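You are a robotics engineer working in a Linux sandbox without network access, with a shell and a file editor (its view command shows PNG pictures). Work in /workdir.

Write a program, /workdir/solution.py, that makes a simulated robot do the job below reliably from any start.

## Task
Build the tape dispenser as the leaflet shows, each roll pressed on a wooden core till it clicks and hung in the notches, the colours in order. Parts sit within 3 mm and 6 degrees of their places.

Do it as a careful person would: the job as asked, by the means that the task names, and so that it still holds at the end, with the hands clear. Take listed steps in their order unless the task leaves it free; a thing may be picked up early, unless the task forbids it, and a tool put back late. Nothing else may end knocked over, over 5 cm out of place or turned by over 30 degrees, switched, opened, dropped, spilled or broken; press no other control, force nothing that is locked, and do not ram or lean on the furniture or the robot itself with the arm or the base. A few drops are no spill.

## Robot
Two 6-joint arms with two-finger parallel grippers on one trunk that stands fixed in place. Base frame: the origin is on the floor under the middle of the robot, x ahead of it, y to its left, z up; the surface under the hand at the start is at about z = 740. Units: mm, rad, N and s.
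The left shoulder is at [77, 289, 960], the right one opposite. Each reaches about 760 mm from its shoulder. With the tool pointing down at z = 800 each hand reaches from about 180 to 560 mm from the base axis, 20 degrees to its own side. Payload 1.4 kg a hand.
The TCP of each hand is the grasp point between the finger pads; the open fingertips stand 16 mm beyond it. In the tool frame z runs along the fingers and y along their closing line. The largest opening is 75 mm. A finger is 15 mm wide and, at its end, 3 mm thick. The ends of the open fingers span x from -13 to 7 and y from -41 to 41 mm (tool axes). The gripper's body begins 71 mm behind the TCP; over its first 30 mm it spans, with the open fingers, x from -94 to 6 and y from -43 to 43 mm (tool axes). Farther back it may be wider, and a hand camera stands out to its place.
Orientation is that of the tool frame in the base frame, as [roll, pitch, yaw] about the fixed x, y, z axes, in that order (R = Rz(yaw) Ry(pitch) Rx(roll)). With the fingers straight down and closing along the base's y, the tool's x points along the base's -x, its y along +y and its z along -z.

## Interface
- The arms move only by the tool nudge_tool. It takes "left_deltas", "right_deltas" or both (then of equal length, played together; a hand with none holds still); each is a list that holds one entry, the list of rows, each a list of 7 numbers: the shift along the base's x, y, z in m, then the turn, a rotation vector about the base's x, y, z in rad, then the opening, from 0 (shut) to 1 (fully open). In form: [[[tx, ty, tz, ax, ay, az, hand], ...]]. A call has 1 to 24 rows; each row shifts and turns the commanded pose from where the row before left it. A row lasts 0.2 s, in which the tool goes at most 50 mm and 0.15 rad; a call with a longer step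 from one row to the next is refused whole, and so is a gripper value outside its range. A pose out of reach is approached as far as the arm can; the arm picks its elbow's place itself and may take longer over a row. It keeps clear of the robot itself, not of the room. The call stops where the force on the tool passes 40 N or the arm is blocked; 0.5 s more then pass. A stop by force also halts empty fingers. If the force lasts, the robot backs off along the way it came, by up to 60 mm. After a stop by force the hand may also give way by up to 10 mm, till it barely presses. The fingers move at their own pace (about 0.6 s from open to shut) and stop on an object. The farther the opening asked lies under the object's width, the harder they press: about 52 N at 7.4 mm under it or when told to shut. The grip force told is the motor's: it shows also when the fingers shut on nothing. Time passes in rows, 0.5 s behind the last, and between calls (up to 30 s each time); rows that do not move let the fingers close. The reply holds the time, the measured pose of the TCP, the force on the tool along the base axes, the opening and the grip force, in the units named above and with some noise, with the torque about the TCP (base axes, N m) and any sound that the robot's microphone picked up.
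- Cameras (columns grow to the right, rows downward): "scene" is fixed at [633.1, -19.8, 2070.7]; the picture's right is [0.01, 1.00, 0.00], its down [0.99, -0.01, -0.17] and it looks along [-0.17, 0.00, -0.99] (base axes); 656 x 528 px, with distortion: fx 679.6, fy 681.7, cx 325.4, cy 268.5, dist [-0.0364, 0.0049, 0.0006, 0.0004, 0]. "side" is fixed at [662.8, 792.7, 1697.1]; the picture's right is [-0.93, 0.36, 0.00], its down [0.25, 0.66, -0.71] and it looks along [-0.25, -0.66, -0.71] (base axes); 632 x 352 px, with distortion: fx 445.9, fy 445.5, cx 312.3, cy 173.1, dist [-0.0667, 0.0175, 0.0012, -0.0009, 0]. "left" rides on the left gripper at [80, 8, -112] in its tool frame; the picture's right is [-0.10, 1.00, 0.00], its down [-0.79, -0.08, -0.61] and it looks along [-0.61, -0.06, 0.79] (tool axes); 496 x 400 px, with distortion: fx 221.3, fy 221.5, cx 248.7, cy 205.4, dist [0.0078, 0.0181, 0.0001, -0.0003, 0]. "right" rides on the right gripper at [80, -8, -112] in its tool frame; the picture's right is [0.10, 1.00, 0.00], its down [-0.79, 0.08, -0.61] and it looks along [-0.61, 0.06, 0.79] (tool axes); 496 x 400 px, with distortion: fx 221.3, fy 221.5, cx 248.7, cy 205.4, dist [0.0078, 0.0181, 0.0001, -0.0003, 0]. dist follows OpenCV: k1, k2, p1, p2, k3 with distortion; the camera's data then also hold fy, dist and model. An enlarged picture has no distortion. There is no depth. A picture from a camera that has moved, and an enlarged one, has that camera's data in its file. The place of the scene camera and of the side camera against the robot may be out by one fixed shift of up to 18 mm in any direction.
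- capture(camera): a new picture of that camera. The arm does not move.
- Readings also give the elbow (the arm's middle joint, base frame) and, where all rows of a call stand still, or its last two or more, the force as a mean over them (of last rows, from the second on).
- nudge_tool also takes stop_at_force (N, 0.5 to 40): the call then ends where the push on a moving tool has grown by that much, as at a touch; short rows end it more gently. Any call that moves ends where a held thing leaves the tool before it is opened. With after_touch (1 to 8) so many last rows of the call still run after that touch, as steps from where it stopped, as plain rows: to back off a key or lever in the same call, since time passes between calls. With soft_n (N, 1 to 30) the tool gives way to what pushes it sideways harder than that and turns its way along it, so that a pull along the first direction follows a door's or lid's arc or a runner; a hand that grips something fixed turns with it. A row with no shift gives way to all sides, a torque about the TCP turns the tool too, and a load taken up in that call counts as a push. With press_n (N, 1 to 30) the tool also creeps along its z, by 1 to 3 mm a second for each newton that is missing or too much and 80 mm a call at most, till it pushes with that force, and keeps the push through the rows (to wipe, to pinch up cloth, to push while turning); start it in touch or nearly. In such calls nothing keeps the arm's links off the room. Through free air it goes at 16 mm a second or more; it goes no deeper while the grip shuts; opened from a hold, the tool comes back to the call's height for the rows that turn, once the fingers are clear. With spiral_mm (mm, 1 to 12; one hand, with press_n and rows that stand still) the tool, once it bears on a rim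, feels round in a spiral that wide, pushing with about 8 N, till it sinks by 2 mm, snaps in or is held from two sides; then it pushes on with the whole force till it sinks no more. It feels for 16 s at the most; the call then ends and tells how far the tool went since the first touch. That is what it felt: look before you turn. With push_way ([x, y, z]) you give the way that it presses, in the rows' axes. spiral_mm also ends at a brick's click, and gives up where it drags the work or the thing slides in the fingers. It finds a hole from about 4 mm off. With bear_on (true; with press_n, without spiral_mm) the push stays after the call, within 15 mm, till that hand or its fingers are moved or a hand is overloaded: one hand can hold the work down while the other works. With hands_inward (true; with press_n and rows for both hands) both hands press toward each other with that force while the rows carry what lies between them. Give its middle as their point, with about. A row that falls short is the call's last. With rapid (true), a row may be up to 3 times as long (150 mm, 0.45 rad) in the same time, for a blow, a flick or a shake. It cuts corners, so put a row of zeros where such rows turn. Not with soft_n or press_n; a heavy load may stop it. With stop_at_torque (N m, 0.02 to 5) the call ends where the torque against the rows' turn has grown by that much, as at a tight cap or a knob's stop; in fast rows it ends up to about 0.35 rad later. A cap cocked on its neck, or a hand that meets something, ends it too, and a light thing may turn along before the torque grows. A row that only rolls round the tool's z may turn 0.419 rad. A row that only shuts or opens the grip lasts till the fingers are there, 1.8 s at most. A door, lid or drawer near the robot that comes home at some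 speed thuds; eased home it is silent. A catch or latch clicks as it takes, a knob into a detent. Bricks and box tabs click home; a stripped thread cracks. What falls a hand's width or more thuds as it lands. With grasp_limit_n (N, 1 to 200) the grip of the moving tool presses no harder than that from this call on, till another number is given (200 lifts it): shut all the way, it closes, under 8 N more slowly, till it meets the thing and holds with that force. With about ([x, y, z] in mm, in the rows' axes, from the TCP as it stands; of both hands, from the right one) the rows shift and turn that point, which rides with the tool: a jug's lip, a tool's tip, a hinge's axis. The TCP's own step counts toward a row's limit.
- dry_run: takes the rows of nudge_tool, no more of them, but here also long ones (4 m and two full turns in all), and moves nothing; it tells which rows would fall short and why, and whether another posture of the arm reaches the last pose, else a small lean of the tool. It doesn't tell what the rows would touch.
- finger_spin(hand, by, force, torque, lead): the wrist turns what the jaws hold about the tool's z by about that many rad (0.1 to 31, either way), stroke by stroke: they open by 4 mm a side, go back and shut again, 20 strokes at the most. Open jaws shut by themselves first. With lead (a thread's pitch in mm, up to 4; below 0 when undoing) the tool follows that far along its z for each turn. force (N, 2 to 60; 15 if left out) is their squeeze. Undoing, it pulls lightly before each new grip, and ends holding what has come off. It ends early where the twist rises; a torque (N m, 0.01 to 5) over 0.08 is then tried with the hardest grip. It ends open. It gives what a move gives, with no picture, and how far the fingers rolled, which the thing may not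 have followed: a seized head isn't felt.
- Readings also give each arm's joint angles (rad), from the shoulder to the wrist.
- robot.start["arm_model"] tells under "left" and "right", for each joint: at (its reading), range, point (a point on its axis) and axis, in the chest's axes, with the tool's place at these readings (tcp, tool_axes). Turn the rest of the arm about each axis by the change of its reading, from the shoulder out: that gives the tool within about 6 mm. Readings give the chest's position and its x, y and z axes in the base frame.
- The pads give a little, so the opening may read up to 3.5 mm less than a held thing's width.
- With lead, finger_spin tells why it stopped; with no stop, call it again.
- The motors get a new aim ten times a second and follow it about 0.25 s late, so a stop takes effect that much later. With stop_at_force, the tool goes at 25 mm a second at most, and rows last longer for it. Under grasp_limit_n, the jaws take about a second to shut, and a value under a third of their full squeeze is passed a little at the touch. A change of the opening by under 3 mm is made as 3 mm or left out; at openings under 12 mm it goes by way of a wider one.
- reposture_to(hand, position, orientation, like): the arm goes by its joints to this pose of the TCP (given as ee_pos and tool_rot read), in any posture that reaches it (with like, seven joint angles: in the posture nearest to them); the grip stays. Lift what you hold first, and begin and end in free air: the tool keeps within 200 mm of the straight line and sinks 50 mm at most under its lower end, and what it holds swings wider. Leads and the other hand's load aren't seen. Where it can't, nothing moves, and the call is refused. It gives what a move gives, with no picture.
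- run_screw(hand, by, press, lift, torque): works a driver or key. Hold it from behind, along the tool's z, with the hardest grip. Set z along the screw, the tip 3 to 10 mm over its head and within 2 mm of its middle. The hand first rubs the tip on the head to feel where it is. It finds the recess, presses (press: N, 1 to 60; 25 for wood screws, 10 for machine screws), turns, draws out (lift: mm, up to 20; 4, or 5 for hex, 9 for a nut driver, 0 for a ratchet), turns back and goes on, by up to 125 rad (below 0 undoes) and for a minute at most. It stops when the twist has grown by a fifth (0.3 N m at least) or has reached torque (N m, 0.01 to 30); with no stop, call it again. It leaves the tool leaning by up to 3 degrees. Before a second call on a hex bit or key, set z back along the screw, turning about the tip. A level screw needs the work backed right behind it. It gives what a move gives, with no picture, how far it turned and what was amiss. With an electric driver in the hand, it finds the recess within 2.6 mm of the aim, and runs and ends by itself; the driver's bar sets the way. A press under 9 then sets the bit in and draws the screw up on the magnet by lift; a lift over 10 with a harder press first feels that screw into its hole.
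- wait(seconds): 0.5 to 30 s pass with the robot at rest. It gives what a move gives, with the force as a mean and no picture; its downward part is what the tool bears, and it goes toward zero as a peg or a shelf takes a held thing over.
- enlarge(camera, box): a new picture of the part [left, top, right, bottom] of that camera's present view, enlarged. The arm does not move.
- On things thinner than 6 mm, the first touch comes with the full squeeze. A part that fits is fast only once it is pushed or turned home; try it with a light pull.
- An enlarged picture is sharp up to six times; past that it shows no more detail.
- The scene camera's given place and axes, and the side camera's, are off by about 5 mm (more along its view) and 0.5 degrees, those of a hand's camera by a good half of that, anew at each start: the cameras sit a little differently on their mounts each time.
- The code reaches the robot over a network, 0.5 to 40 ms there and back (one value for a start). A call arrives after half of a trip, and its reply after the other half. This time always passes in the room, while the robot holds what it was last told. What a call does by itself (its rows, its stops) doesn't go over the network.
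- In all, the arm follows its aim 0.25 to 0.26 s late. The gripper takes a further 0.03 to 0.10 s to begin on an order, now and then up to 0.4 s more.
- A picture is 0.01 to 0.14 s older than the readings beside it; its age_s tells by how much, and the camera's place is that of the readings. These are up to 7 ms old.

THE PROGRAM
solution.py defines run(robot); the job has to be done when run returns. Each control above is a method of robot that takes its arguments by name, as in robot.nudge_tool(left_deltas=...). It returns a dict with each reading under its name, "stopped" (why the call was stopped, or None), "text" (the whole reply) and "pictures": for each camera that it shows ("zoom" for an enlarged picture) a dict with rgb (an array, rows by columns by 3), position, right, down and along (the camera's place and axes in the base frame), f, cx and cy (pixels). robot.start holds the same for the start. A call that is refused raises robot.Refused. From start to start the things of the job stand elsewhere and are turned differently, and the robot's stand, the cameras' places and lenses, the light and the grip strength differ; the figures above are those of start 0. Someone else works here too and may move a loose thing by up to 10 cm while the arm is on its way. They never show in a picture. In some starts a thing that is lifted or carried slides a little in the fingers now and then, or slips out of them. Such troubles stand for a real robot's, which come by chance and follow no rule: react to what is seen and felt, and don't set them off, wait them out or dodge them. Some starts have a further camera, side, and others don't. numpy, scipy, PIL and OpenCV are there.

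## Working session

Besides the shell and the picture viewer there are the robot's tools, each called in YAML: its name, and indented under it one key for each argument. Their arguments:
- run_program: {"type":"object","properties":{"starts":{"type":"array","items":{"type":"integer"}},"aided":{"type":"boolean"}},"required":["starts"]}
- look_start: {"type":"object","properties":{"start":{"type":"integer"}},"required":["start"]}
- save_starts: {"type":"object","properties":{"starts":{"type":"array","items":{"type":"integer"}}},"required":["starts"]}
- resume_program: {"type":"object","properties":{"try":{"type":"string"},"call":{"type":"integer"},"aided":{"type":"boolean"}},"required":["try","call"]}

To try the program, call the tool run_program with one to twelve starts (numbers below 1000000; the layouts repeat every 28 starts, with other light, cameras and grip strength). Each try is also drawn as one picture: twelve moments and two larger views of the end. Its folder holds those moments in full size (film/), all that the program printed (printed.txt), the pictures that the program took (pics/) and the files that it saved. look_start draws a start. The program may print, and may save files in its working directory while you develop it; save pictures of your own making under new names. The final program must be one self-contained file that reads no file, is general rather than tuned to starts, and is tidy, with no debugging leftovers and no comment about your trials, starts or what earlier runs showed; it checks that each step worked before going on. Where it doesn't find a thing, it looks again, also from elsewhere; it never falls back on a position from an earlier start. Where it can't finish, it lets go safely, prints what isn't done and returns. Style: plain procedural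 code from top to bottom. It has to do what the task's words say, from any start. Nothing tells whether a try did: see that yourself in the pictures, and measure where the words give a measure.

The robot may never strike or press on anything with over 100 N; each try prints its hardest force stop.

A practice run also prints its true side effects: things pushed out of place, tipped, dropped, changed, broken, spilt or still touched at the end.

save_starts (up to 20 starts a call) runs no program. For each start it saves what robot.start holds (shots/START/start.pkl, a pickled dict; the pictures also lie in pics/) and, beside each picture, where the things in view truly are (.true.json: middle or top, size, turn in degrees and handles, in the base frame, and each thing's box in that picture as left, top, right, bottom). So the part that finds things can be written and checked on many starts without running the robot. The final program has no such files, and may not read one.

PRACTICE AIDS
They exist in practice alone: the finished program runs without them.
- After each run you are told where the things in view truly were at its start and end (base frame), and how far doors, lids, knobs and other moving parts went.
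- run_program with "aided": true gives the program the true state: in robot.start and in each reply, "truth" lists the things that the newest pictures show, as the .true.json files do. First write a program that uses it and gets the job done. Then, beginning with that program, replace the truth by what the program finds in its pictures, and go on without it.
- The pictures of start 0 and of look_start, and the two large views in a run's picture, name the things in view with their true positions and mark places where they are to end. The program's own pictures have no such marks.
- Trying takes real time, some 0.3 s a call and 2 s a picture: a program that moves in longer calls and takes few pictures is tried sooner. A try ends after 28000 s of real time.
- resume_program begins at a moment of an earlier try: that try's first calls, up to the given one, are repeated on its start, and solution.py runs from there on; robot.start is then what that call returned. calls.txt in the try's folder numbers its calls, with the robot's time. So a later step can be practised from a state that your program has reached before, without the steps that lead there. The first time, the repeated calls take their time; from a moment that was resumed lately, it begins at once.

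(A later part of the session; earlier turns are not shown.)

```bash
cd /workdir && wc -l src/*.py && cat mk.sh
```

```text
  151 src/a_math.py
  191 src/b_camera.py
  243 src/c_shapes.py
  165 src/c_sight.py
  452 src/d_arm.py
  186 src/e_find.py
  169 src/f_plan.py
  246 src/g_hands.py
  163 src/h_job.py
 1966 total
#!/bin/bash
cd /workdir; cat src/*.py "$@" > solution.py; python -m py_compile solution.py
```

```bash
cd /workdir && cat src/g_hands.py src/h_job.py
```

```text
# ---------------------------------------------------------------- taking, handing over and setting down

# How far, and by what angles, a pose may be off: the camera's without the grid, a held part's in the tool's axes.
UNGUIDED = np.array([1.5, 1.5, 1.5, 0.006, 0.006, 0.006])
IN_FINGERS = np.array([1.3, 0.15, 1.6, 0.002, 0.016, 0.002])
SLID = np.array([6.0, 0.15, 6.0, 0.002, 0.15, 0.002])


def look_at(arm, *things, loaded=False):
    return sight(arm, np.concatenate([apply(thing.pose, thing.shape.corners) for thing in things]), loaded)


def play_of(thing):
    """How far a resting thing may be from where it was last seen, along and about its own level axes."""
    if thing is job.jig:
        return ON_TABLE * 0.7
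    if thing.on is not None and thing.name in ('cheek', 'rail'):
        return np.array([1.2, 1.0, 0.2, 0.003, 0.01, 0.012])
    if abs(thing.pose[2, :3]).max() < 0.99:
        return np.array([2.5, 2.5, 0.8, 0.05, 0.05, 0.001])
    return ON_TABLE * (2.5, 2.5, 2, 2, 2, 2.5 if len(thing.shape.turns) == 1 else 0.01)


def track(arm, thing, picture):
    """Fits a resting thing to a picture of the arm's camera; without the grid it also serves as the landmark."""
    frame = flat(*apply(thing.pose, thing.shape.middle)[:2], yaw_of(thing.pose), thing.pose[2, 3])
    shake = UNGUIDED * (not picture.support)
    for scale, needed in ((1, 0.45), (5, 0.58)):
        play = play_of(thing) * (scale, scale, 1, 1, 1, scale)
        found = fit(thing, [picture], np.hypot(play, shake), frame)
        if found.score > needed:
            where = frame @ twist(np.eye(4), found.x * play ** 2 / (play ** 2 + shake ** 2)) @ inverse(frame) @ thing.pose
            picture.pose = where @ inverse(found.pose) @ picture.pose
            take_bearing(arm, picture)
            return move_thing(thing, where)
    thing.lost = True
    raise Trouble(f'the {thing.name} is not where it was')


def pinched(arm):
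    """The held thing's pose in the tool's frame, squared up between the fingers."""
    off = arm.in_hand @ arm.grip.tool
    return pose(ry(np.arctan2(off[0, 2], off[2, 2])), off[:3, 3] * (1, 0, 1)) @ inverse(arm.grip.tool)


def check_grip(arm):
    if abs(arm.width - arm.grip.width + 1) > 1.2 + 0.06 * arm.grip.width:
        thing, arm.held, arm.held.lost = arm.held, None, True
        raise Trouble(f'the {thing.name} is not in the {arm.name} hand')


def check_hold(arm, picture, fresh=False):
    """Makes sure that the thing is still in the hand; measures how it sits there if it is fresh or has slid."""
    check_grip(arm)
    arm.held.pose = picture.tool @ pinched(arm)
    kept, slid = (fit(arm.held, [picture], doubt, picture.tool) for doubt in (IN_FINGERS, SLID))
    if slid.score > kept.score + (0.02 if fresh else 0.08):
        arm.held.pose = slid.pose
    elif fresh:
        arm.held.pose = kept.pose
    arm.in_hand = inverse(picture.tool) @ arm.held.pose


def close_on(arm, thing, grip):
    before = tool_now(arm)
    set_opening(arm, 0)
    arm.held, arm.grip, arm.in_hand, thing.on = thing, grip, inverse(before) @ thing.pose, None
    arm.in_hand = pinched(arm)
    check_grip(arm)


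def draw_back(arm, way):
    """Moves the tool along a straight line, as far of it as the arm reaches."""
    for share in (1, 0.7, 0.4):
        goal = shift(*share * np.asarray(way)) @ tool_now(arm)
        if links_for(arm, goal, -0.02) is not None:
            return glide(arm, goal, 8)


def pick(arm, thing, grip, spin):
    """Takes up a resting thing."""
    def above(height):
        tool = thing.pose @ grip.tool
        return shift(*height * upward(tool)) @ tool

    thing.pose = thing.pose @ spin
    park(partner(arm))
    set_opening(arm, grip.opening)
    travel(arm, links_for(arm, above(HOVER)))
    planned = thing.pose
    track(arm, thing, look_at(arm, thing))
    if np.linalg.norm(gap(thing.pose, planned)[:3]) > 6:
        raise Trouble(f'the {thing.name} has moved')
    glide(arm, above(32))
    track(arm, thing, look_at(arm, thing))
    settle(arm, above(26), (0, 0, FINGERTIP), (2.5, 1.2, 9))
    glide(arm, above(0), 6)
    try:
        settle(arm, above(0), (0, 0, FINGERTIP), (1.4, 1.0, 1.4))
        if np.linalg.norm(gap(tool_now(arm), above(0))[:3]) > 4.5:
            raise Trouble(f'the fingers do not get round the {thing.name}')
        close_on(arm, thing, grip)
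    except Trouble:
        set_opening(arm, grip.opening)
        draw_back(arm, HOVER * upward(tool_now(arm)))
        raise
    draw_back(arm, (0, 0, HOVER))
    check_hold(arm, look_at(arm, thing), True)


def hand_over(giver, goals):
    """Passes the held thing to the other hand, in a grip that suits the goals."""
    thing, taker = giver.held, partner(giver)
    for grip, spin in second_grips(giver, goals)[:12]:
        cost, giver_links, taker_links = plan_meeting(giver, giver.in_hand @ spin @ grip.tool, grip.opening)
        if np.isfinite(cost):
            break
    else:
        raise Trouble(f'the {thing.name} cannot be handed over')
    giver.in_hand = giver.in_hand @ spin
    giver.grip = SimpleNamespace(**{**vars(giver.grip), 'tool': inverse(spin) @ giver.grip.tool})
    park(taker)
    travel(giver, giver_links)
    check_hold(giver, sight(giver))
    set_opening(taker, grip.opening)
    travel(taker, taker_links)
    for back in (28, 14, 0):
        thing.pose = tool_now(giver) @ giver.in_hand
        picture = look_at(taker, thing)
        found = fit(thing, [picture], (1.5, 1.5, 1.5, 0.015, 0.015, 0.015), thing.pose @ shift(*thing.shape.middle))
        if found.score < 0.4:
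            draw_back(taker, -HOVER * tool_now(taker)[:3, 2])
            raise Trouble(f'the {taker.name} hand does not see the {thing.name}')
        thing.pose = found.pose
        glide(taker, thing.pose @ grip.tool @ shift(z=-back), 6)
    settle(taker, thing.pose @ grip.tool, (0, 0, FINGERTIP), (1.2, 0.8, 1.2))
    try:
        close_on(taker, thing, grip)
    except Trouble:
        thing.lost = False
        set_opening(taker, grip.opening)
        draw_back(taker, -HOVER * tool_now(taker)[:3, 2])
        raise
    giver.held = None
    set_opening(giver, giver.grip.opening)
    draw_back(giver, -HOVER * tool_now(giver)[:3, 2])
    park(giver)
    check_hold(taker, look_at(taker, thing), True)


def holder_of(thing):
    return next((arm for arm in job.arms if arm.held is thing), None)


def fetch(thing, goals):
    """Gets the thing into a hand that can bring it to one of the goals. Returns that arm and that goal."""
    for _ in range(5):
        arm = holder_of(thing)
        if arm:
            actual = SimpleNamespace(tool=inverse(pinched(arm)), release=arm.grip.release)
            goal = plan_placing(arm, thing, actual, goals, strict=False)[1]
            if goal:
                return arm, goal
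            hand_over(arm, goals)
        else:
            plan = plan_pick(thing, goals)
            plan = plan if plan[1] else plan_pick(thing, [])
            if not plan[1]:
                raise Trouble(f'no hand can take the {thing.name}')
            pick(plan[1], thing, *plan[2:])
    raise Trouble(f'no grip on the {thing.name} will do')


def tool_for(arm, goal, height):
    return shift(z=height) @ goal.seat.pose @ goal.pose @ inverse(arm.in_hand)


def offset(arm, goal):
    """How far the held thing's middle is from the goal, and how it is turned, in the seat's axes."""
    middle = shift(*arm.held.shape.middle)
    return gap(inverse(goal.seat.pose) @ tool_now(arm) @ arm.in_hand @ middle, goal.pose @ middle)


def line_up(arm, goal, tolerance):
    """Brings the held thing just over its seat, within the tolerance along x and y and about z."""
    links = links_for(arm, tool_for(arm, goal, max(HOVER, goal.entry + 20)), -0.02)
    park(partner(arm))
    travel(arm, links if links is not None else links_for(arm, tool_for(arm, goal, goal.entry + 20), -0.1))

    def miss():
        return np.abs(offset(arm, goal)[[0, 1, 5]] / tolerance).max()

    for look in range(8):
        picture = look_at(arm, arm.held, goal.seat)
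        check_hold(arm, picture)
        track(arm, goal.seat, picture)
        if look > 1 and miss() < 1 + 0.1 * (look - 2):
            return
        for attempt in range(4 if look else 0):
            if offset(arm, goal)[2] < goal.entry + 5:
                glide(arm, tool_for(arm, goal, goal.entry + 9))
            glide(arm, tool_for(arm, goal, goal.entry + 2.5))
            if miss() < 0.9:
                break
        if not look:
            glide(arm, tool_for(arm, goal, goal.entry + 12))


def bear_down(arm, goal, force, height=0.0):
    """Leads the held thing down to a height over its goal and presses on it. Returns how high it then is."""
    path = straight_path(arm, tool_for(arm, goal, height), 2.5)
    tool, joints, axes = arm_chain(arm, path[-1])
    torque = jacobian(joints, axes, apply(tool @ arm.in_hand, arm.held.shape.middle))[2] * -force / 1000
    follow(arm, path + path[-1:] * 6, False, np.outer(np.r_[np.zeros(len(path)), 0.25, 0.5, 0.75, 1, 1, 1], torque))
    return offset(arm, goal)[2]


def seat_in(arm, goal, tolerance, force=3.0):
    """Sets the held thing into its seat; where it catches, it is lifted and tried a little to the side."""
    for aside in ((0, 0), (0, 0), (1, 0), (-1, 0), (0, 1), (0, -1)):
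        trial = new_goal(goal.seat, shift(*np.multiply(aside, tolerance[:2]) * 2) @ goal.pose, goal.entry)
        line_up(arm, trial, tolerance)
        if bear_down(arm, trial, force) < max(2.0, goal.entry / 3):
            return
        draw_back(arm, (0, 0, goal.entry + 15 - offset(arm, goal)[2]))
    raise Trouble(f'the {arm.held.name} does not go into the {goal.seat.name}')


def let_go(arm, seat, where):
    """Releases the held thing, which comes to rest at that pose in the seat's frame, and lifts the hand."""
    thing, arm.held = arm.held, None
    set_opening(arm, arm.grip.release)
    thing.pose, thing.on = seat.pose @ where, seat
    draw_back(arm, HOVER * upward(tool_now(arm)))


def set_down(arm, goal):
    """Puts the held thing on the mat."""
    park(partner(arm))
    travel(arm, links_for(arm, tool_for(arm, goal, HOVER), -0.03))
    check_hold(arm, look_at(arm, arm.held))
    glide(arm, tool_for(arm, goal, 6))
    bear_down(arm, goal, 2)
    let_go(arm, job.mat, level(arm.held.pose))


# ---------------------------------------------------------------- the job

EASY = 9.0


def confirm(arm, thing, seat):
    """Looks whether a part that was let go sits where it should."""
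    picture = look_at(arm, thing, seat)
    track(arm, seat, picture)
    wanted = thing.pose
    track(arm, thing, picture)
    middle = shift(*thing.shape.middle)
    x = gap(thing.pose @ middle, wanted @ middle)
    if np.linalg.norm(x[:3]) > 2.8 or np.linalg.norm(x[3:]) > 0.09:
        raise Trouble(f'the {thing.name} does not sit in the {seat.name}')


def frame_parts():
    """The cheeks and the rail, in the order of building, each with its goal in the base."""
    cheeks = [(cheek, new_goal(job.base, shift(slot, 0, SLOT_FLOOR), BASE_TOP - SLOT_FLOOR)) for cheek, slot in zip(job.cheeks, SLOTS)]
    return cheeks[::-1] + [(job.rail, new_goal(job.base, shift(0, RAIL_SLOT, SLOT_FLOOR + RAIL_SEAT), 42 - RAIL_SEAT))]


def hung(x, height, side, aside=0.0):
    """The pose in the base's frame of a roll with its axis that high in the notches; side says where its flange is."""
    return shift(x, NOTCH, SLOT_FLOOR + height) @ pose(ry(side * np.pi / 2)) @ shift(z=aside - CORE_MIDDLE)


def hanging_goals(x):
    return [new_goal(job.base, hung(x, height, side, 0.65), 76 - height, 0.1 * (height - 46))
            for height in (46, 48, 50, 52) for side in (1, -1)]


def effort(where):
    """How awkward the building would be with the base at that pose; infinite if the hands cannot do it."""
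    kept, total = [(thing, thing.pose) for thing in job.things], 0.0
    job.base.pose, spool = where, new_thing('roll', SPOOLS['red'], np.eye(4))
    for part, goal in frame_parts():
        total += plan_pick(part, [goal])[0] if np.isfinite(total) else 0
        part.pose = where @ goal.pose
    for x in (SLOTS[0] + 14.5, SLOTS[-1] - 14.5):
        total += min(plan_placing(arm, spool, grip, hanging_goals(x))[0] for arm in job.arms for grip in spool.shape.grips[-2:])
    for thing, old in kept:
        thing.pose = old
    return total


def base_goals(yaws):
    """Free places for the base at these turns, the best first."""
    footprint, goals = block(np.linspace(-75, 75, 21), np.linspace(-50.5, 50.5, 15), [8]), []
    for x, y, yaw in itertools.product(range(200, 440, 15), range(45, 190, 15), yaws):
        room = min(distance(thing, apply(flat(x, y, yaw), footprint)).min() for thing in others(job.base))
        if room > 6:
            goals.append(new_goal(job.mat, flat(x, y, yaw), 0, np.hypot(x - 313, y - 140) / 60 + abs(yaw) + 20 / min(room, 25)))
    return sorted(goals, key=lambda goal: goal.cost)


def place_base():
    """Turns the base to face the robot, and shifts it as little as need be, if the hands cannot build it where it lies."""
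    base = job.base
    for _ in range(4):
        if not holder_of(base) and effort(base.pose) < EASY:
            return
        goals = base_goals(np.radians(np.arange(-45, 46, 15)))[:12]
        for goal in goals:
            goal.cost += effort(goal.pose)
        if not holder_of(base) and not plan_pick(base, goals)[1]:
            goals = base_goals(yaw_of(base.pose) * np.array([0.3, 0.5, 0.7]))[:60]
        arm, goal = fetch(base, goals)
        set_down(arm, goal)
        track(arm, base, look_at(arm, base))


def fit_part(part, goal):
    """Sets a cheek into its slot, or the rail into the cheeks."""
    arm, goal = fetch(part, [goal])
    seat_in(arm, goal, (0.6, 0.8, 0.011))
    let_go(arm, job.base, goal.pose)
    confirm(arm, part, job.base)


def hole_of(core):
    """The jig's hole in which a core stands, or None."""
    place = apply(inverse(job.jig.pose), core.pose[:3, 3])
    return next((hole for hole in HOLES if np.linalg.norm(place - (*hole, JIG_TOP - CORE_PIN)) < 3), None)


def roll_goal(hole):
    return new_goal(job.jig, shift(*hole, JIG_TOP - CORE_PIN + ROLL_SEAT), 16.5)


def stand_core(roll):
    """Sees to it that a core stands in the jig, in a hole to which the roll can be brought. Returns that core."""
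    standing = [core for core in job.cores if hole_of(core)]
    if standing:
        return min(standing, key=lambda core: plan_pick(roll, [roll_goal(hole_of(core))])[0])
    goals = [new_goal(job.jig, shift(*hole, JIG_TOP - CORE_PIN), CORE_PIN, min(plan_pick(roll, [roll_goal(hole)])[0], 5))
             for hole in HOLES if min(distance(core, apply(job.jig.pose, ring(22, 22, *hole))).min() for core in job.cores) > 4]
    core = min(job.cores, key=lambda core: plan_pick(core, goals)[0] if not holder_of(core) else 0)
    arm, goal = fetch(core, goals)
    seat_in(arm, goal, (0.6, 0.6, 1))
    let_go(arm, job.jig, goal.pose)
    confirm(arm, core, job.jig)
    return core


def press_roll(roll, colour):
    core = stand_core(roll)
    arm, goal = fetch(roll, [roll_goal(apply(inverse(job.jig.pose), core.pose[:3, 3])[:2])])
    seat_in(arm, goal, (0.8, 0.8, 1), 5)
    for force in (15, 25, 32, 40, 46):
        if 'snap' in arm.heard or 'click' in arm.heard:
            break
        bear_down(arm, goal, force)
    set_opening(arm, 0)
    job.things, job.cores = others(core), [other for other in job.cores if other is not core]
    roll.shape, arm.in_hand = SPOOLS[colour], arm.in_hand @ shift(z=-ROLL_SEAT)
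    arm.grip = SimpleNamespace(**{**vars(arm.grip), 'tool': shift(z=ROLL_SEAT) @ arm.grip.tool})
    draw_back(arm, (0, 0, HOVER))
    check_hold(arm, look_at(arm, roll), True)


def hang_roll(roll, x):
    arm, goal = fetch(roll, hanging_goals(x))
    seat_in(arm, goal, (0.6, 1.2, 0.02), 0)
    let_go(arm, job.base, hung(x, NOTCH_SEAT, np.sign(goal.pose[0, 2])))
    confirm(arm, roll, job.base)


def persist(step, *arguments):
    """Does a step; after a mishap, what is lost is looked for and the step is begun again."""
    for attempt in range(4):
        try:
            lost = [thing for thing in job.things if thing.lost]
            if lost:
                search(lost, look_from_above())
                for thing in lost:
                    thing.lost = False
            return step(*arguments)
        except Trouble as trouble:
            print('mishap:', trouble)
    raise Trouble('gave up')


def build():
    persist(place_base)
    for part, goal in frame_parts():
        persist(fit_part, part, goal)
    for roll, colour, x in zip(job.rolls, TAPES, SLOTS + 14.5):
        persist(press_roll, roll, colour)
        persist(hang_roll, roll, x)
    for arm in job.arms:
        park(arm)


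def run(robot):
    job.robot = robot
    add_grips()
    try:
        find_everything(robot.start)
        build()
    except Trouble as trouble:
        print('not done:', trouble)
```

```bash
cd /workdir && cat src/d_arm.py
```

```text
# ---------------------------------------------------------------- the arms: what is read, and what is true

JOINT_DOUBT = np.array([1.5, 1.2, 1.5, 2.0, 2.0, 2.0]) * 1e-3
# Per joint: offset of the reading, sag per N m, play under load, play against the last way of turning.
LINK_MEAN = np.r_[np.zeros(6), 0, 0.001, 0.001, 0.006, 0.002, 0, np.zeros(6), -0.003, np.full(5, -0.0007)]
LINK_DOUBT = np.r_[np.full(6, 0.04), 1e-6, 0.002, 0.002, np.full(3, 0.005), 1e-6, np.full(5, 0.002), np.full(6, 0.001)]
STAND_DOUBT, EYE_DOUBT = np.array([15, 15, 6, 0.015, 0.015, 0.02]), np.array([3, 3, 3, 0.005, 0.005, 0.005])
FRICTION = np.array([0.005, 0.016, 0.007, 0.004, 0.005, 0.005])


def new_arm(name, start, bench):
    """An arm as read at the start, with a first guess of where its shoulder and its camera sit."""
    side = 1.0 if name == 'left' else -1.0
    arm = SimpleNamespace(name=name, side=side, motors=None, slack=np.zeros(6), link_fit=LINK_MEAN.copy(),
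                          drift=np.zeros(6), views=[], opening=FULL_OPENING, held=None, grip=None, in_hand=None, heard='',
                          lag=np.r_[np.zeros(6), FRICTION], lag_doubt=np.diag(np.tile(FRICTION / 3, 2) ** 2), aim=None,
                          eye_doubt=EYE_DOUBT, doubt=np.diag(np.r_[LINK_DOUBT, STAND_DOUBT, EYE_DOUBT] ** 2))
    read_arm(arm, start)
    arm.lens = prepare(start['pictures'][name])
    arm.shoulder = arm.first_shoulder = inverse(bench) @ shift(60, 300 * side, 960)
    arm.eye = arm.first_eye = inverse(chain(side, arm.motors)[0]) @ arm.lens.told
    return arm


def read_arm(arm, reply):
    """Takes the motors' angles from a reply, sharpened by the finer reading of the tool's place."""
    motors = np.array(reply[arm.name + '_joint angles'], float)[[0, 1, 3, 4, 5, 6]]
    tool, points, axes = chain(arm.side, motors)
    read = pose(Rotation.from_euler('xyz', reply[arm.name + '_tool_rot']).as_matrix(), reply[arm.name + '_ee_pos'])
    weights = np.array([0.01, 0.01, 0.01, 1, 1, 1])
    motors += np.linalg.lstsq(np.r_[jacobian(points, axes, tool[:3, 3]) * weights[:, None], np.eye(6)],
                              np.r_[gap(read, tool) * weights, np.zeros(6)], rcond=None)[0]
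    if arm.motors is not None:
        arm.slack = np.clip(arm.slack + (motors - arm.motors) / 0.004, -1, 1)
    arm.motors, arm.width = motors, reply[arm.name + '_grip_width']


def link_terms(arm, motors, slack):
    load = gravity_load(arm.side, motors)
    return np.array([np.ones(6), load, np.tanh(load / 0.05), slack])


def link_error(arm, terms):
    return (arm.link_fit.reshape(4, 6) * terms).sum(0)


def links_now(arm):
    """The true angles of the links."""
    return arm.motors + link_error(arm, link_terms(arm, arm.motors, arm.slack)) + arm.drift


def stand(arm):
    """The base frame, as far as this arm goes, in the frame of the mat."""
    return arm.shoulder @ shift(-60, -300 * arm.side, -960)


def arm_chain(arm, links):
    frame = stand(arm)
    tool, points, axes = chain(arm.side, links)
    return frame @ tool, apply(frame, points), axes @ frame[:3, :3].T


def tool_now(arm):
    return arm_chain(arm, links_now(arm))[0]


def leeway(arm, links):
    """How far the joints are from their stops, and the elbow from being straight."""
    motors = links - arm.link_fit[:6]
    return min((motors - JOINT_LOW).min(), (JOINT_HIGH - motors).min(), (min(links[2], motors[2]) - STRAIGHT) / 2)


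def links_for(arm, tool, margin=0.01):
    """The links' angles for a true pose of the tool, or None where it is out of reach."""
    links = joints_for(arm.side, inverse(stand(arm)) @ tool)
    return links if links is not None and leeway(arm, links) > margin else None


def camera_model(arm, motors, terms):
    """Where the hand's camera is expected, how that depends on the fitted figures, and the scatter left."""
    tool, points, axes = arm_chain(arm, motors + link_error(arm, terms))
    camera = tool @ arm.eye
    by_joint = jacobian(points, axes, camera[:3, 3])
    J = np.hstack([np.tile(by_joint, 4) * terms.ravel(), lever(camera[:3, 3] - arm.shoulder[:3, 3]),
                   np.kron(np.eye(2), tool[:3, :3]) @ lever(arm.eye[:3, 3])])
    return camera, J, by_joint * JOINT_DOUBT ** 2 @ by_joint.T + np.diag([0.3] * 3 + [0.001] * 3) ** 2


def calibrate(arm):
    """Fits the joints' errors and the places of shoulder and camera to all views of the grid so far."""
    prior = np.r_[LINK_DOUBT, STAND_DOUBT, arm.eye_doubt] ** -2.0
    for round_number in range(4 if len(arm.views) < 12 else 1):
        off = np.r_[arm.link_fit - LINK_MEAN, gap(arm.shoulder, arm.first_shoulder),
                    gap(arm.eye @ inverse(arm.first_eye), np.eye(4))]
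        H, pull = np.diag(prior), -prior * off
        for view in arm.views:
            camera, J, scatter = camera_model(arm, view.motors, view.terms)
            error, weight = gap(view.camera, camera), np.linalg.inv(scatter + view.doubt)
            if round_number > 1 or len(arm.views) >= 12:
                weight /= 1 + error @ weight @ error / 40
            H, pull = H + J.T @ weight @ J, pull + J.T @ weight @ error
        arm.doubt = np.linalg.inv(H)
        step = arm.doubt @ pull
        arm.link_fit = arm.link_fit + step[:24]
        arm.shoulder, arm.eye = twist(arm.shoulder, step[24:30]), twist(np.eye(4), step[30:]) @ arm.eye


def sight(arm, points=None, loaded=False):
    """A picture of the hand's camera, enlarged around the points; the grid in it corrects the arm's pose.

    loaded: the hand bears on something, so the picture is of no use for calibrating.
    """
    terms = link_terms(arm, arm.motors, arm.slack)
    guess, J, scatter = camera_model(arm, arm.motors, terms)
    box, arm.lens.pose = None, guess
    if points is not None:
        pixels = np.clip(project(arm.lens, points), 0, arm.lens.size)
        half = np.clip(np.max(np.ptp(pixels, axis=0) / arm.lens.size) / 2 + 0.06, 0.3, 0.5) * arm.lens.size
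        middle = np.clip((pixels.min(0) + pixels.max(0)) / 2, half, arm.lens.size - half)
        box = np.r_[middle - half, middle + half]
    picture = photograph(arm.name, box)
    picture.hand = hand_solids(guess @ inverse(arm.eye), arm.width)
    grid = localise(picture, grid_lines(picture), guess, J @ arm.doubt @ J.T + scatter * (9 if loaded else 1))
    picture.support = grid.count if grid else 0
    if picture.support > 300 and not loaded:
        arm.views = [view for view in arm.views if np.abs(view.motors - arm.motors).max() > 0.1
                     or view.terms[3, 0] * terms[3, 0] < 0][-50:]
        arm.views.append(SimpleNamespace(motors=arm.motors, terms=terms, camera=grid.camera, doubt=grid.doubt))
        calibrate(arm)
    if not picture.support:
        picture.pose = tool_now(arm) @ arm.eye
    take_bearing(arm, picture)
    return picture


def take_bearing(arm, picture):
    """Puts the arm, and what it holds, where its camera is in a picture just taken."""
    picture.tool, arm.drift = picture.pose @ inverse(arm.eye), np.zeros(6)
    tool, joints, axes = arm_chain(arm, links_now(arm))
    weights = np.array([1, 1, 1, 200, 200, 200])
    by_joint = jacobian(joints, axes, tool[:3, 3]) * weights[:, None]
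    arm.drift = np.linalg.solve(by_joint.T @ by_joint + 100 * np.eye(6), by_joint.T @ (gap(picture.tool, tool) * weights))
    picture.hand = hand_solids(picture.tool, arm.width) + arm_solids(partner(arm))
    if arm.held:
        arm.held.pose = picture.tool @ arm.in_hand


def partner(arm):
    return job.arms[arm is job.arms[0]]


# ---------------------------------------------------------------- moving

STILL = np.array([0.5, 0.6, 0.8, 1.3, 1.8, 3.0]) * 1e-3
STIFFNESS = np.array([80.0, 80.0, 80.0, 40.0, 10.0, 10.0])
LAG_SCATTER, AIM_SCATTER = np.array([1.5, 1.5, 2.0, 2.0, 2.0, 2.0]) * 1e-3, np.array([0.5] * 3 + [0.002] * 3)


def reset_aim(arm):
    """Tells the arm to stay where it is, so that the commanded pose, on which all rows build, is known."""
    arm.aim = chain(arm.side, arm.motors)[0]
    try:
        read_arm(arm, job.robot.reposture_to(hand=arm.name, position=arm.aim[:3, 3].tolist(),
                                             orientation=Rotation.from_matrix(arm.aim[:3, :3]).as_euler('xyz').tolist(),
                                             like=np.insert(arm.motors, 2, 0).tolist()))
    except job.robot.Refused:
        arm.lag_doubt[:6, :6] += np.diag(FRICTION ** 2)


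def send(arm, aims):
    """Plays commanded poses as rows. Returns why the robot stopped, or None."""
    rows, last = [], arm.aim
    for aim in aims:
        for step in between(last, aim, 48, 0.14):
            x = gap(step, last)
            rows.append([*(x[:3] / 1000).tolist(), *x[3:].tolist(), float(arm.opening / FULL_OPENING)])
            last = step
    arm.heard, stopped = '', None
    for first in range(0, len(rows), 24):
        if not stopped:
            reply = job.robot.nudge_tool(**{arm.name + '_deltas': [rows[first:first + 24]]})
            read_arm(arm, reply)
            arm.heard, stopped = arm.heard + reply['text'], reply['stopped'] or 'out of reach' in reply['text']
    arm.aim = last
    if stopped:
        reset_aim(arm)
    if arm.held:
        arm.held.pose = tool_now(arm) @ arm.in_hand
    return stopped


def learn_lag(arm, missed, moving, travelled):
    """Updates each joint's offset and friction by how far it stopped from where it should."""
    tool, points, axes = chain(arm.side, arm.motors)
    by_aim = np.linalg.pinv(jacobian(points, axes, tool[:3, 3]) / AIM_SCATTER[:, None])
    moved, doubt = moving != 0, arm.lag_doubt + np.diag(np.tile(0.03 * FRICTION ** 2, 2)) * (travelled + 0.03)
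    rows, scatter = np.c_[np.eye(6), np.diag(moving)][moved], (by_aim @ by_aim.T + np.diag(LAG_SCATTER ** 2))[moved][:, moved]
    weight = np.linalg.inv(rows @ doubt @ rows.T + scatter)
    gain = doubt @ rows.T @ weight / (1 + missed[moved] @ weight @ missed[moved] / 40)
    arm.lag, arm.lag_doubt = arm.lag + gain @ missed[moved], doubt - gain @ rows @ doubt
    arm.lag[6:] = np.clip(arm.lag[6:], 0.3 * FRICTION, 2.5 * FRICTION)


def follow(arm, path, learn=True, push=0.0):
    """Leads the links along a list of angles, commanding each motor ahead by its friction and its play.

    push is the torque that each joint is to give besides.
    """
    links, motors, slack, moving, aims = links_now(arm), arm.motors, arm.slack, np.zeros(6), []
    first = links
    for goal, torque in zip(path, push * np.ones((len(path), 6))):
        way = np.sign(goal - links) * (np.abs(goal - links) > STILL)
        links, slack, moving = np.where(way, goal, links), np.where(way, way, slack), np.where(way, way, moving)
        wanted = links - arm.drift - link_error(arm, link_terms(arm, links - arm.link_fit[:6], slack))
        motors = np.where(moving, wanted, motors)
        aims.append(np.clip(motors + arm.lag[:6] + moving * arm.lag[6:] + torque / STIFFNESS, JOINT_LOW, JOINT_HIGH))
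        aims[-1][2] = max(aims[-1][2], STRAIGHT - 0.05)
    stopped = send(arm, [chain(arm.side, aim)[0] for aim in aims])
    if learn and not stopped and moving.any():
        learn_lag(arm, motors - arm.motors, moving, min(np.linalg.norm((links - first)[1:]), 1.0))
    return stopped


def straight_path(arm, goal, step):
    """Link angles along a straight line to a true pose of the tool; the last 4 mm go slowly."""
    start = tool_now(arm)
    x = gap(goal, start)
    length = max(np.linalg.norm(x[:3]), 150 * np.linalg.norm(x[3:]), 1e-6)
    left = [length - way for way in np.arange(step, length - 4, step)] + [min(length, 4) * k for k in (0.9, 0.5, 0.2, 0)]
    path = [links_for(arm, twist(start, x * (1 - rest / length)), -0.03) for rest in left]
    if any(links is None for links in path):
        raise Trouble(f'the {arm.name} hand cannot reach its goal')
    return path


def glide(arm, goal, step=10.0, learn=True):
    return follow(arm, straight_path(arm, goal, step), learn)


def settle(arm, goal, point, tolerance, tries=4):
    """Nudges the tool till a point of it is read within the tolerance (along the goal's own axes) of its place."""
    for _ in range(tries):
        x = gap(inverse(goal) @ tool_now(arm) @ shift(*point), shift(*point))
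        if np.linalg.norm(x[:3] / tolerance) < 1 and np.linalg.norm(x[3:]) < 0.015:
            break
        glide(arm, goal)


def set_opening(arm, opening):
    """Moves the fingers, with the motors of the arm relieved."""
    arm.opening = float(np.clip(opening, 0, FULL_OPENING))
    if send(arm, [chain(arm.side, arm.motors + arm.lag[:6])[0]] * 2):
        send(arm, [arm.aim] * 2)


# ---------------------------------------------------------------- keeping clear

def hand_balls(opening):
    fingers = FINGER_BALLS + (0, opening / 2, 0, 0)
    return np.r_[fingers, fingers * (1, -1, 1, 1), BODY_BALLS]


def limb_solid(start, end, hinge, shape=LIMB):
    along = (end - start) / np.linalg.norm(end - start)
    return new_thing('arm', shape, pose(np.c_[hinge, np.cross(along, hinge), along], start))


def arm_solids(arm, links=None, opening=None):
    """The hand and the arm as things to keep clear of."""
    tool, joints, axes = arm_chain(arm, links_now(arm) if links is None else links)
    solids = hand_solids(tool, arm.width if opening is None else opening) + [new_thing('camera', EYE_MOUNT, tool)]
    solids.append(limb_solid(joints[4], joints[4] + arm.side * axes[4], axes[1], WRIST))
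    return solids + [limb_solid(start, end, axes[1]) for start, end in (joints[1:3], joints[2:4])]


def room_for(points, radii, things):
    """The least gap between balls and the things, or the table."""
    least, middle = (points[:, 2] - radii).min(), points.mean(0)
    reach = (np.linalg.norm(points - middle, axis=1) + radii).max()
    for thing in things:
        centre = apply(thing.pose, thing.shape.middle)
        if np.linalg.norm(centre - middle) < reach + thing.shape.radius + 30:
            near = np.linalg.norm(points - centre, axis=1) - radii < thing.shape.radius + min(least, 60)
            if near.any():
                least = min(least, (distance(thing, points[near]) - radii[near]).min())
    return least


def clearance(arm, links, opening, things, load=None, floor=0.0):
    """The least gap between hand or arm and the things; load is points carried, in the tool's frame."""
    tool, joints, axes = arm_chain(arm, links)
    balls = hand_balls(opening)
    if load is not None:
        balls = np.r_[balls, np.c_[load, np.full(len(load), 2.0)]]
    points = apply(tool, balls[:, :3])
    limb = np.r_[np.linspace(joints[2], joints[3], 6), joints[4] + np.outer((0, 62), arm.side * axes[4])]
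    as_read, joints, axes = chain(arm.side, links - arm.link_fit[:6])
    body = [new_thing('trunk', TRUNK, np.eye(4)), limb_solid(joints[1], joints[2], axes[1])]
    return min(room_for(points, balls[:, 3], things), room_for(limb, np.full(len(limb), 48.0), things),
               (points[:, 2] - balls[:, 3]).min() - floor, room_for(apply(as_read, balls[:, :3]), balls[:, 3], body))


def strides(first, last):
    """How many rows an arm takes between two sets of angles."""
    return np.max(np.abs(last - first) * (18, 18, 16, 12, 11, 9))


def sweep(first, last):
    count = int(strides(first, last)) + 1
    return [first + (last - first) * k / count for k in range(1, count + 1)]


def raised(arm, links, lift):
    """The same pose of the tool, higher up, and as much nearer or farther as the arm needs."""
    tool = arm_chain(arm, links)[0]
    outward = tool[:2, 3] - arm.shoulder[:2, 3]
    for back in (0, 20, 40, -30, 70, -60, 100):
        higher = links_for(arm, shift(*(-back * outward / np.linalg.norm(outward)), lift) @ tool)
        if higher is not None:
            return higher
    return links


def detour(start, goal, free):
    """Stops on a way between two sets of angles, found by growing random trees from both ends; or None."""
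    rng, trees = np.random.default_rng(0), ([[start]], [[goal]])
    for side in (0, 1) * 1500:
        way = trees[side][rng.integers(len(trees[side]))]
        way = way + [np.clip(way[-1] + rng.normal(0, rng.uniform(0.05, 0.4), 6), JOINT_LOW + 0.15, JOINT_HIGH - 0.15)]
        if way[-1][2] > STRAIGHT + 0.1 and free(*way[-2:]):
            trees[side].append(way)
            rest = min(trees[1 - side], key=lambda other: strides(other[-1], way[-1]))
            if free(way[-1], rest[-1]):
                stops = rest + way[::-1] if side else way + rest[::-1]
                for index in range(len(stops) - 2, 0, -1):
                    if free(stops[index - 1], stops[index + 1]):
                        del stops[index]
                return stops
    return None


def route(arm, goal):
    """Stops, as link angles, on a way to goal above all loose things; or None."""
    start, things = links_now(arm), others(arm.held) + arm_solids(partner(arm))
    load = apply(arm.in_hand, arm.held.shape.skin) if arm.held else None
    opening = max(arm.width, arm.opening)
    ends = [(end, clearance(arm, end, opening, things, load, 35) - 2) for end in (start, goal)]

    def free(first, last, widening=3.0):
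        return all(clearance(arm, links, opening, things, load, 35)
                   > min(14, *(room + widening * strides(links, end) for end, room in ends)) for links in sweep(first, last))

    high = np.array([0, -0.1, 1.65, 1.45, np.pi / 2, 0])
    vias = [[]] + [[raised(arm, start, a), raised(arm, goal, b)]
                   for a, b in ((30, 30), (60, 0), (0, 60), (70, 70), (130, 50), (50, 130), (140, 140))]
    vias += [[raised(arm, start, lift), high + start * (1, 0, 0, 0, 0, 0), high + goal * (1, 0, 0, 0, 0, 0),
              raised(arm, goal, lift)] for lift in (40, 100)]
    for via in vias:
        if all(map(free, [start, *via], [*via, goal])):
            return [start, *via, goal]
    return detour(start, goal, free) or detour(start, goal, lambda first, last: free(first, last, 0.7))


def travel(arm, goal):
    """Takes the arm through free air to the given link angles, slowing down at each stop on the way."""
    for _ in range(3):
        stops, path = None if goal is None else route(arm, goal), []
        if stops is None:
            raise Trouble(f'the {arm.name} arm finds no free way')
        arm.drift = np.zeros(6)
        for first, last in zip(stops, stops[1:]):
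            leg = sweep(first, last)
            step = (last - first) / len(leg)
            path += [first + 0.35 * step, *leg[:-1], last - 0.3 * step, last - 0.08 * step]
        if not follow(arm, path + [goal]):
            x = gap(tool_now(arm), arm_chain(arm, goal)[0])
            if np.linalg.norm(x[:3]) < 15 and np.linalg.norm(x[3:]) < 0.07:
                return
            reset_aim(arm)
    raise Trouble(f'the {arm.name} arm is held up on its way')


def park(arm):
    """Folds the arm away to its own side, out of the other's way and the scene camera's view."""
    goal = np.array([-1.0, -0.3, 1.6, 1.45, np.pi / 2, 0.0]) + arm.link_fit[:6]
    if np.abs(links_now(arm) - goal).max() > 0.1:
        travel(arm, goal)


def mat_agreement(picture, slip):
    """How much of a picture shows the mat where it should, were its camera shifted by slip."""
    moved = SimpleNamespace(**{**vars(picture), 'pose': slip @ picture.pose, 'hand': []})
    pixels = plane_points((8, 8), picture.size - 8, 8)[..., :2].reshape(-1, 2)
    ways = rays(picture, pixels) @ picture.pose[:3, :3].T
    spots = moved.pose[:3, 3] + ways * (picture.pose[2, 3] / np.maximum(-ways[:, 2:], 0.05))
    expected = np.all((spots[:, :2] > MAT_LOW) & (spots[:, :2] < MAT_HIGH), axis=1)
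    expected[expected] = in_view(moved, spots[expected], job.things)
    return expected @ (2 * sample(mat_mask(picture), pixels) - 1)


def count_squares(arm, pictures):
    """The grid repeats itself; the outline of the mat tells whether the arm's views are a square out."""
    slips = [shift(x, y) for x in (0, -50, 50) for y in (0, -50, 50)]
    slip = max(slips, key=lambda slip: sum(mat_agreement(picture, slip) for picture in pictures[:5]) - 20 * slip[:2, 3].any())
    if slip[:2, 3].any():
        for view in arm.views:
            view.camera = slip @ view.camera
        for picture in pictures:
            for placed in [picture] + picture.hand[:3]:
                placed.pose = slip @ placed.pose
        calibrate(arm)
        arm.drift = np.zeros(6)


def gauge_fingers(arm, pictures):
    """Fixes the camera's place in the hand by where its pictures show the open fingers."""
    views = [SimpleNamespace(**{**vars(picture), 'pose': arm.first_eye, 'hand': []}) for picture in pictures]
    found = fit(new_thing('jaws', JAWS, np.eye(4)), views, EYE_DOUBT * (1.3, 1.3, 1.5, 1, 1, 1), blockers=[])
    if found.score > 0.55:
        arm.first_eye, arm.eye_doubt = inverse(found.pose) @ arm.first_eye, found.doubt * (0.3, 0.3, 0.3, 1, 1, 1)
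        calibrate(arm)
        arm.drift = np.zeros(6)


def survey(arm):
    """Looks at the grid from varied postures till the arm is calibrated. Returns the pictures."""
    rng, postures, pictures = np.random.default_rng(1), [], []
    for _ in range(3000):
        place = rng.uniform((0, -20, 120), (640, 170, 180))
        outward = np.arctan2(*(place - arm.shoulder[:3, 3])[1::-1])
        lean = pointing(outward + rng.uniform(-1.6, 1.6), rng.uniform(-0.5, 0.3)) @ rx(rng.uniform(-0.35, 0.35))
        camera, links = pose(lean, place) @ arm.eye, links_for(arm, pose(lean, place), 0.12)
        centre = camera[:2, 3] - camera[:2, 2] * camera[2, 3] / camera[2, 2]
        if links is not None and np.all((centre > MAT_LOW + 70) & (centre < MAT_HIGH - 70)) \
                and clearance(arm, links, FULL_OPENING, job.things) > 50:
            postures.append(links)
        if len(postures) == 60:
            break
    visited = []
    while postures and len(arm.views) < 8 and len(visited) < 14:
        novelty = [min((np.linalg.norm(links - old) for old in visited), default=-np.linalg.norm(links[4:] - (1.57, 0)))
                   for links in postures]
        visited.append(postures.pop(int(np.argmax(novelty))))
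        travel(arm, visited[-1])
        pictures += [picture for picture in [sight(arm)] if picture.support]
        count_squares(arm, pictures)
    if len(arm.views) < 4:
        raise Trouble(f'the {arm.name} hand does not find the grid')
    gauge_fingers(arm, pictures)
    return pictures
```

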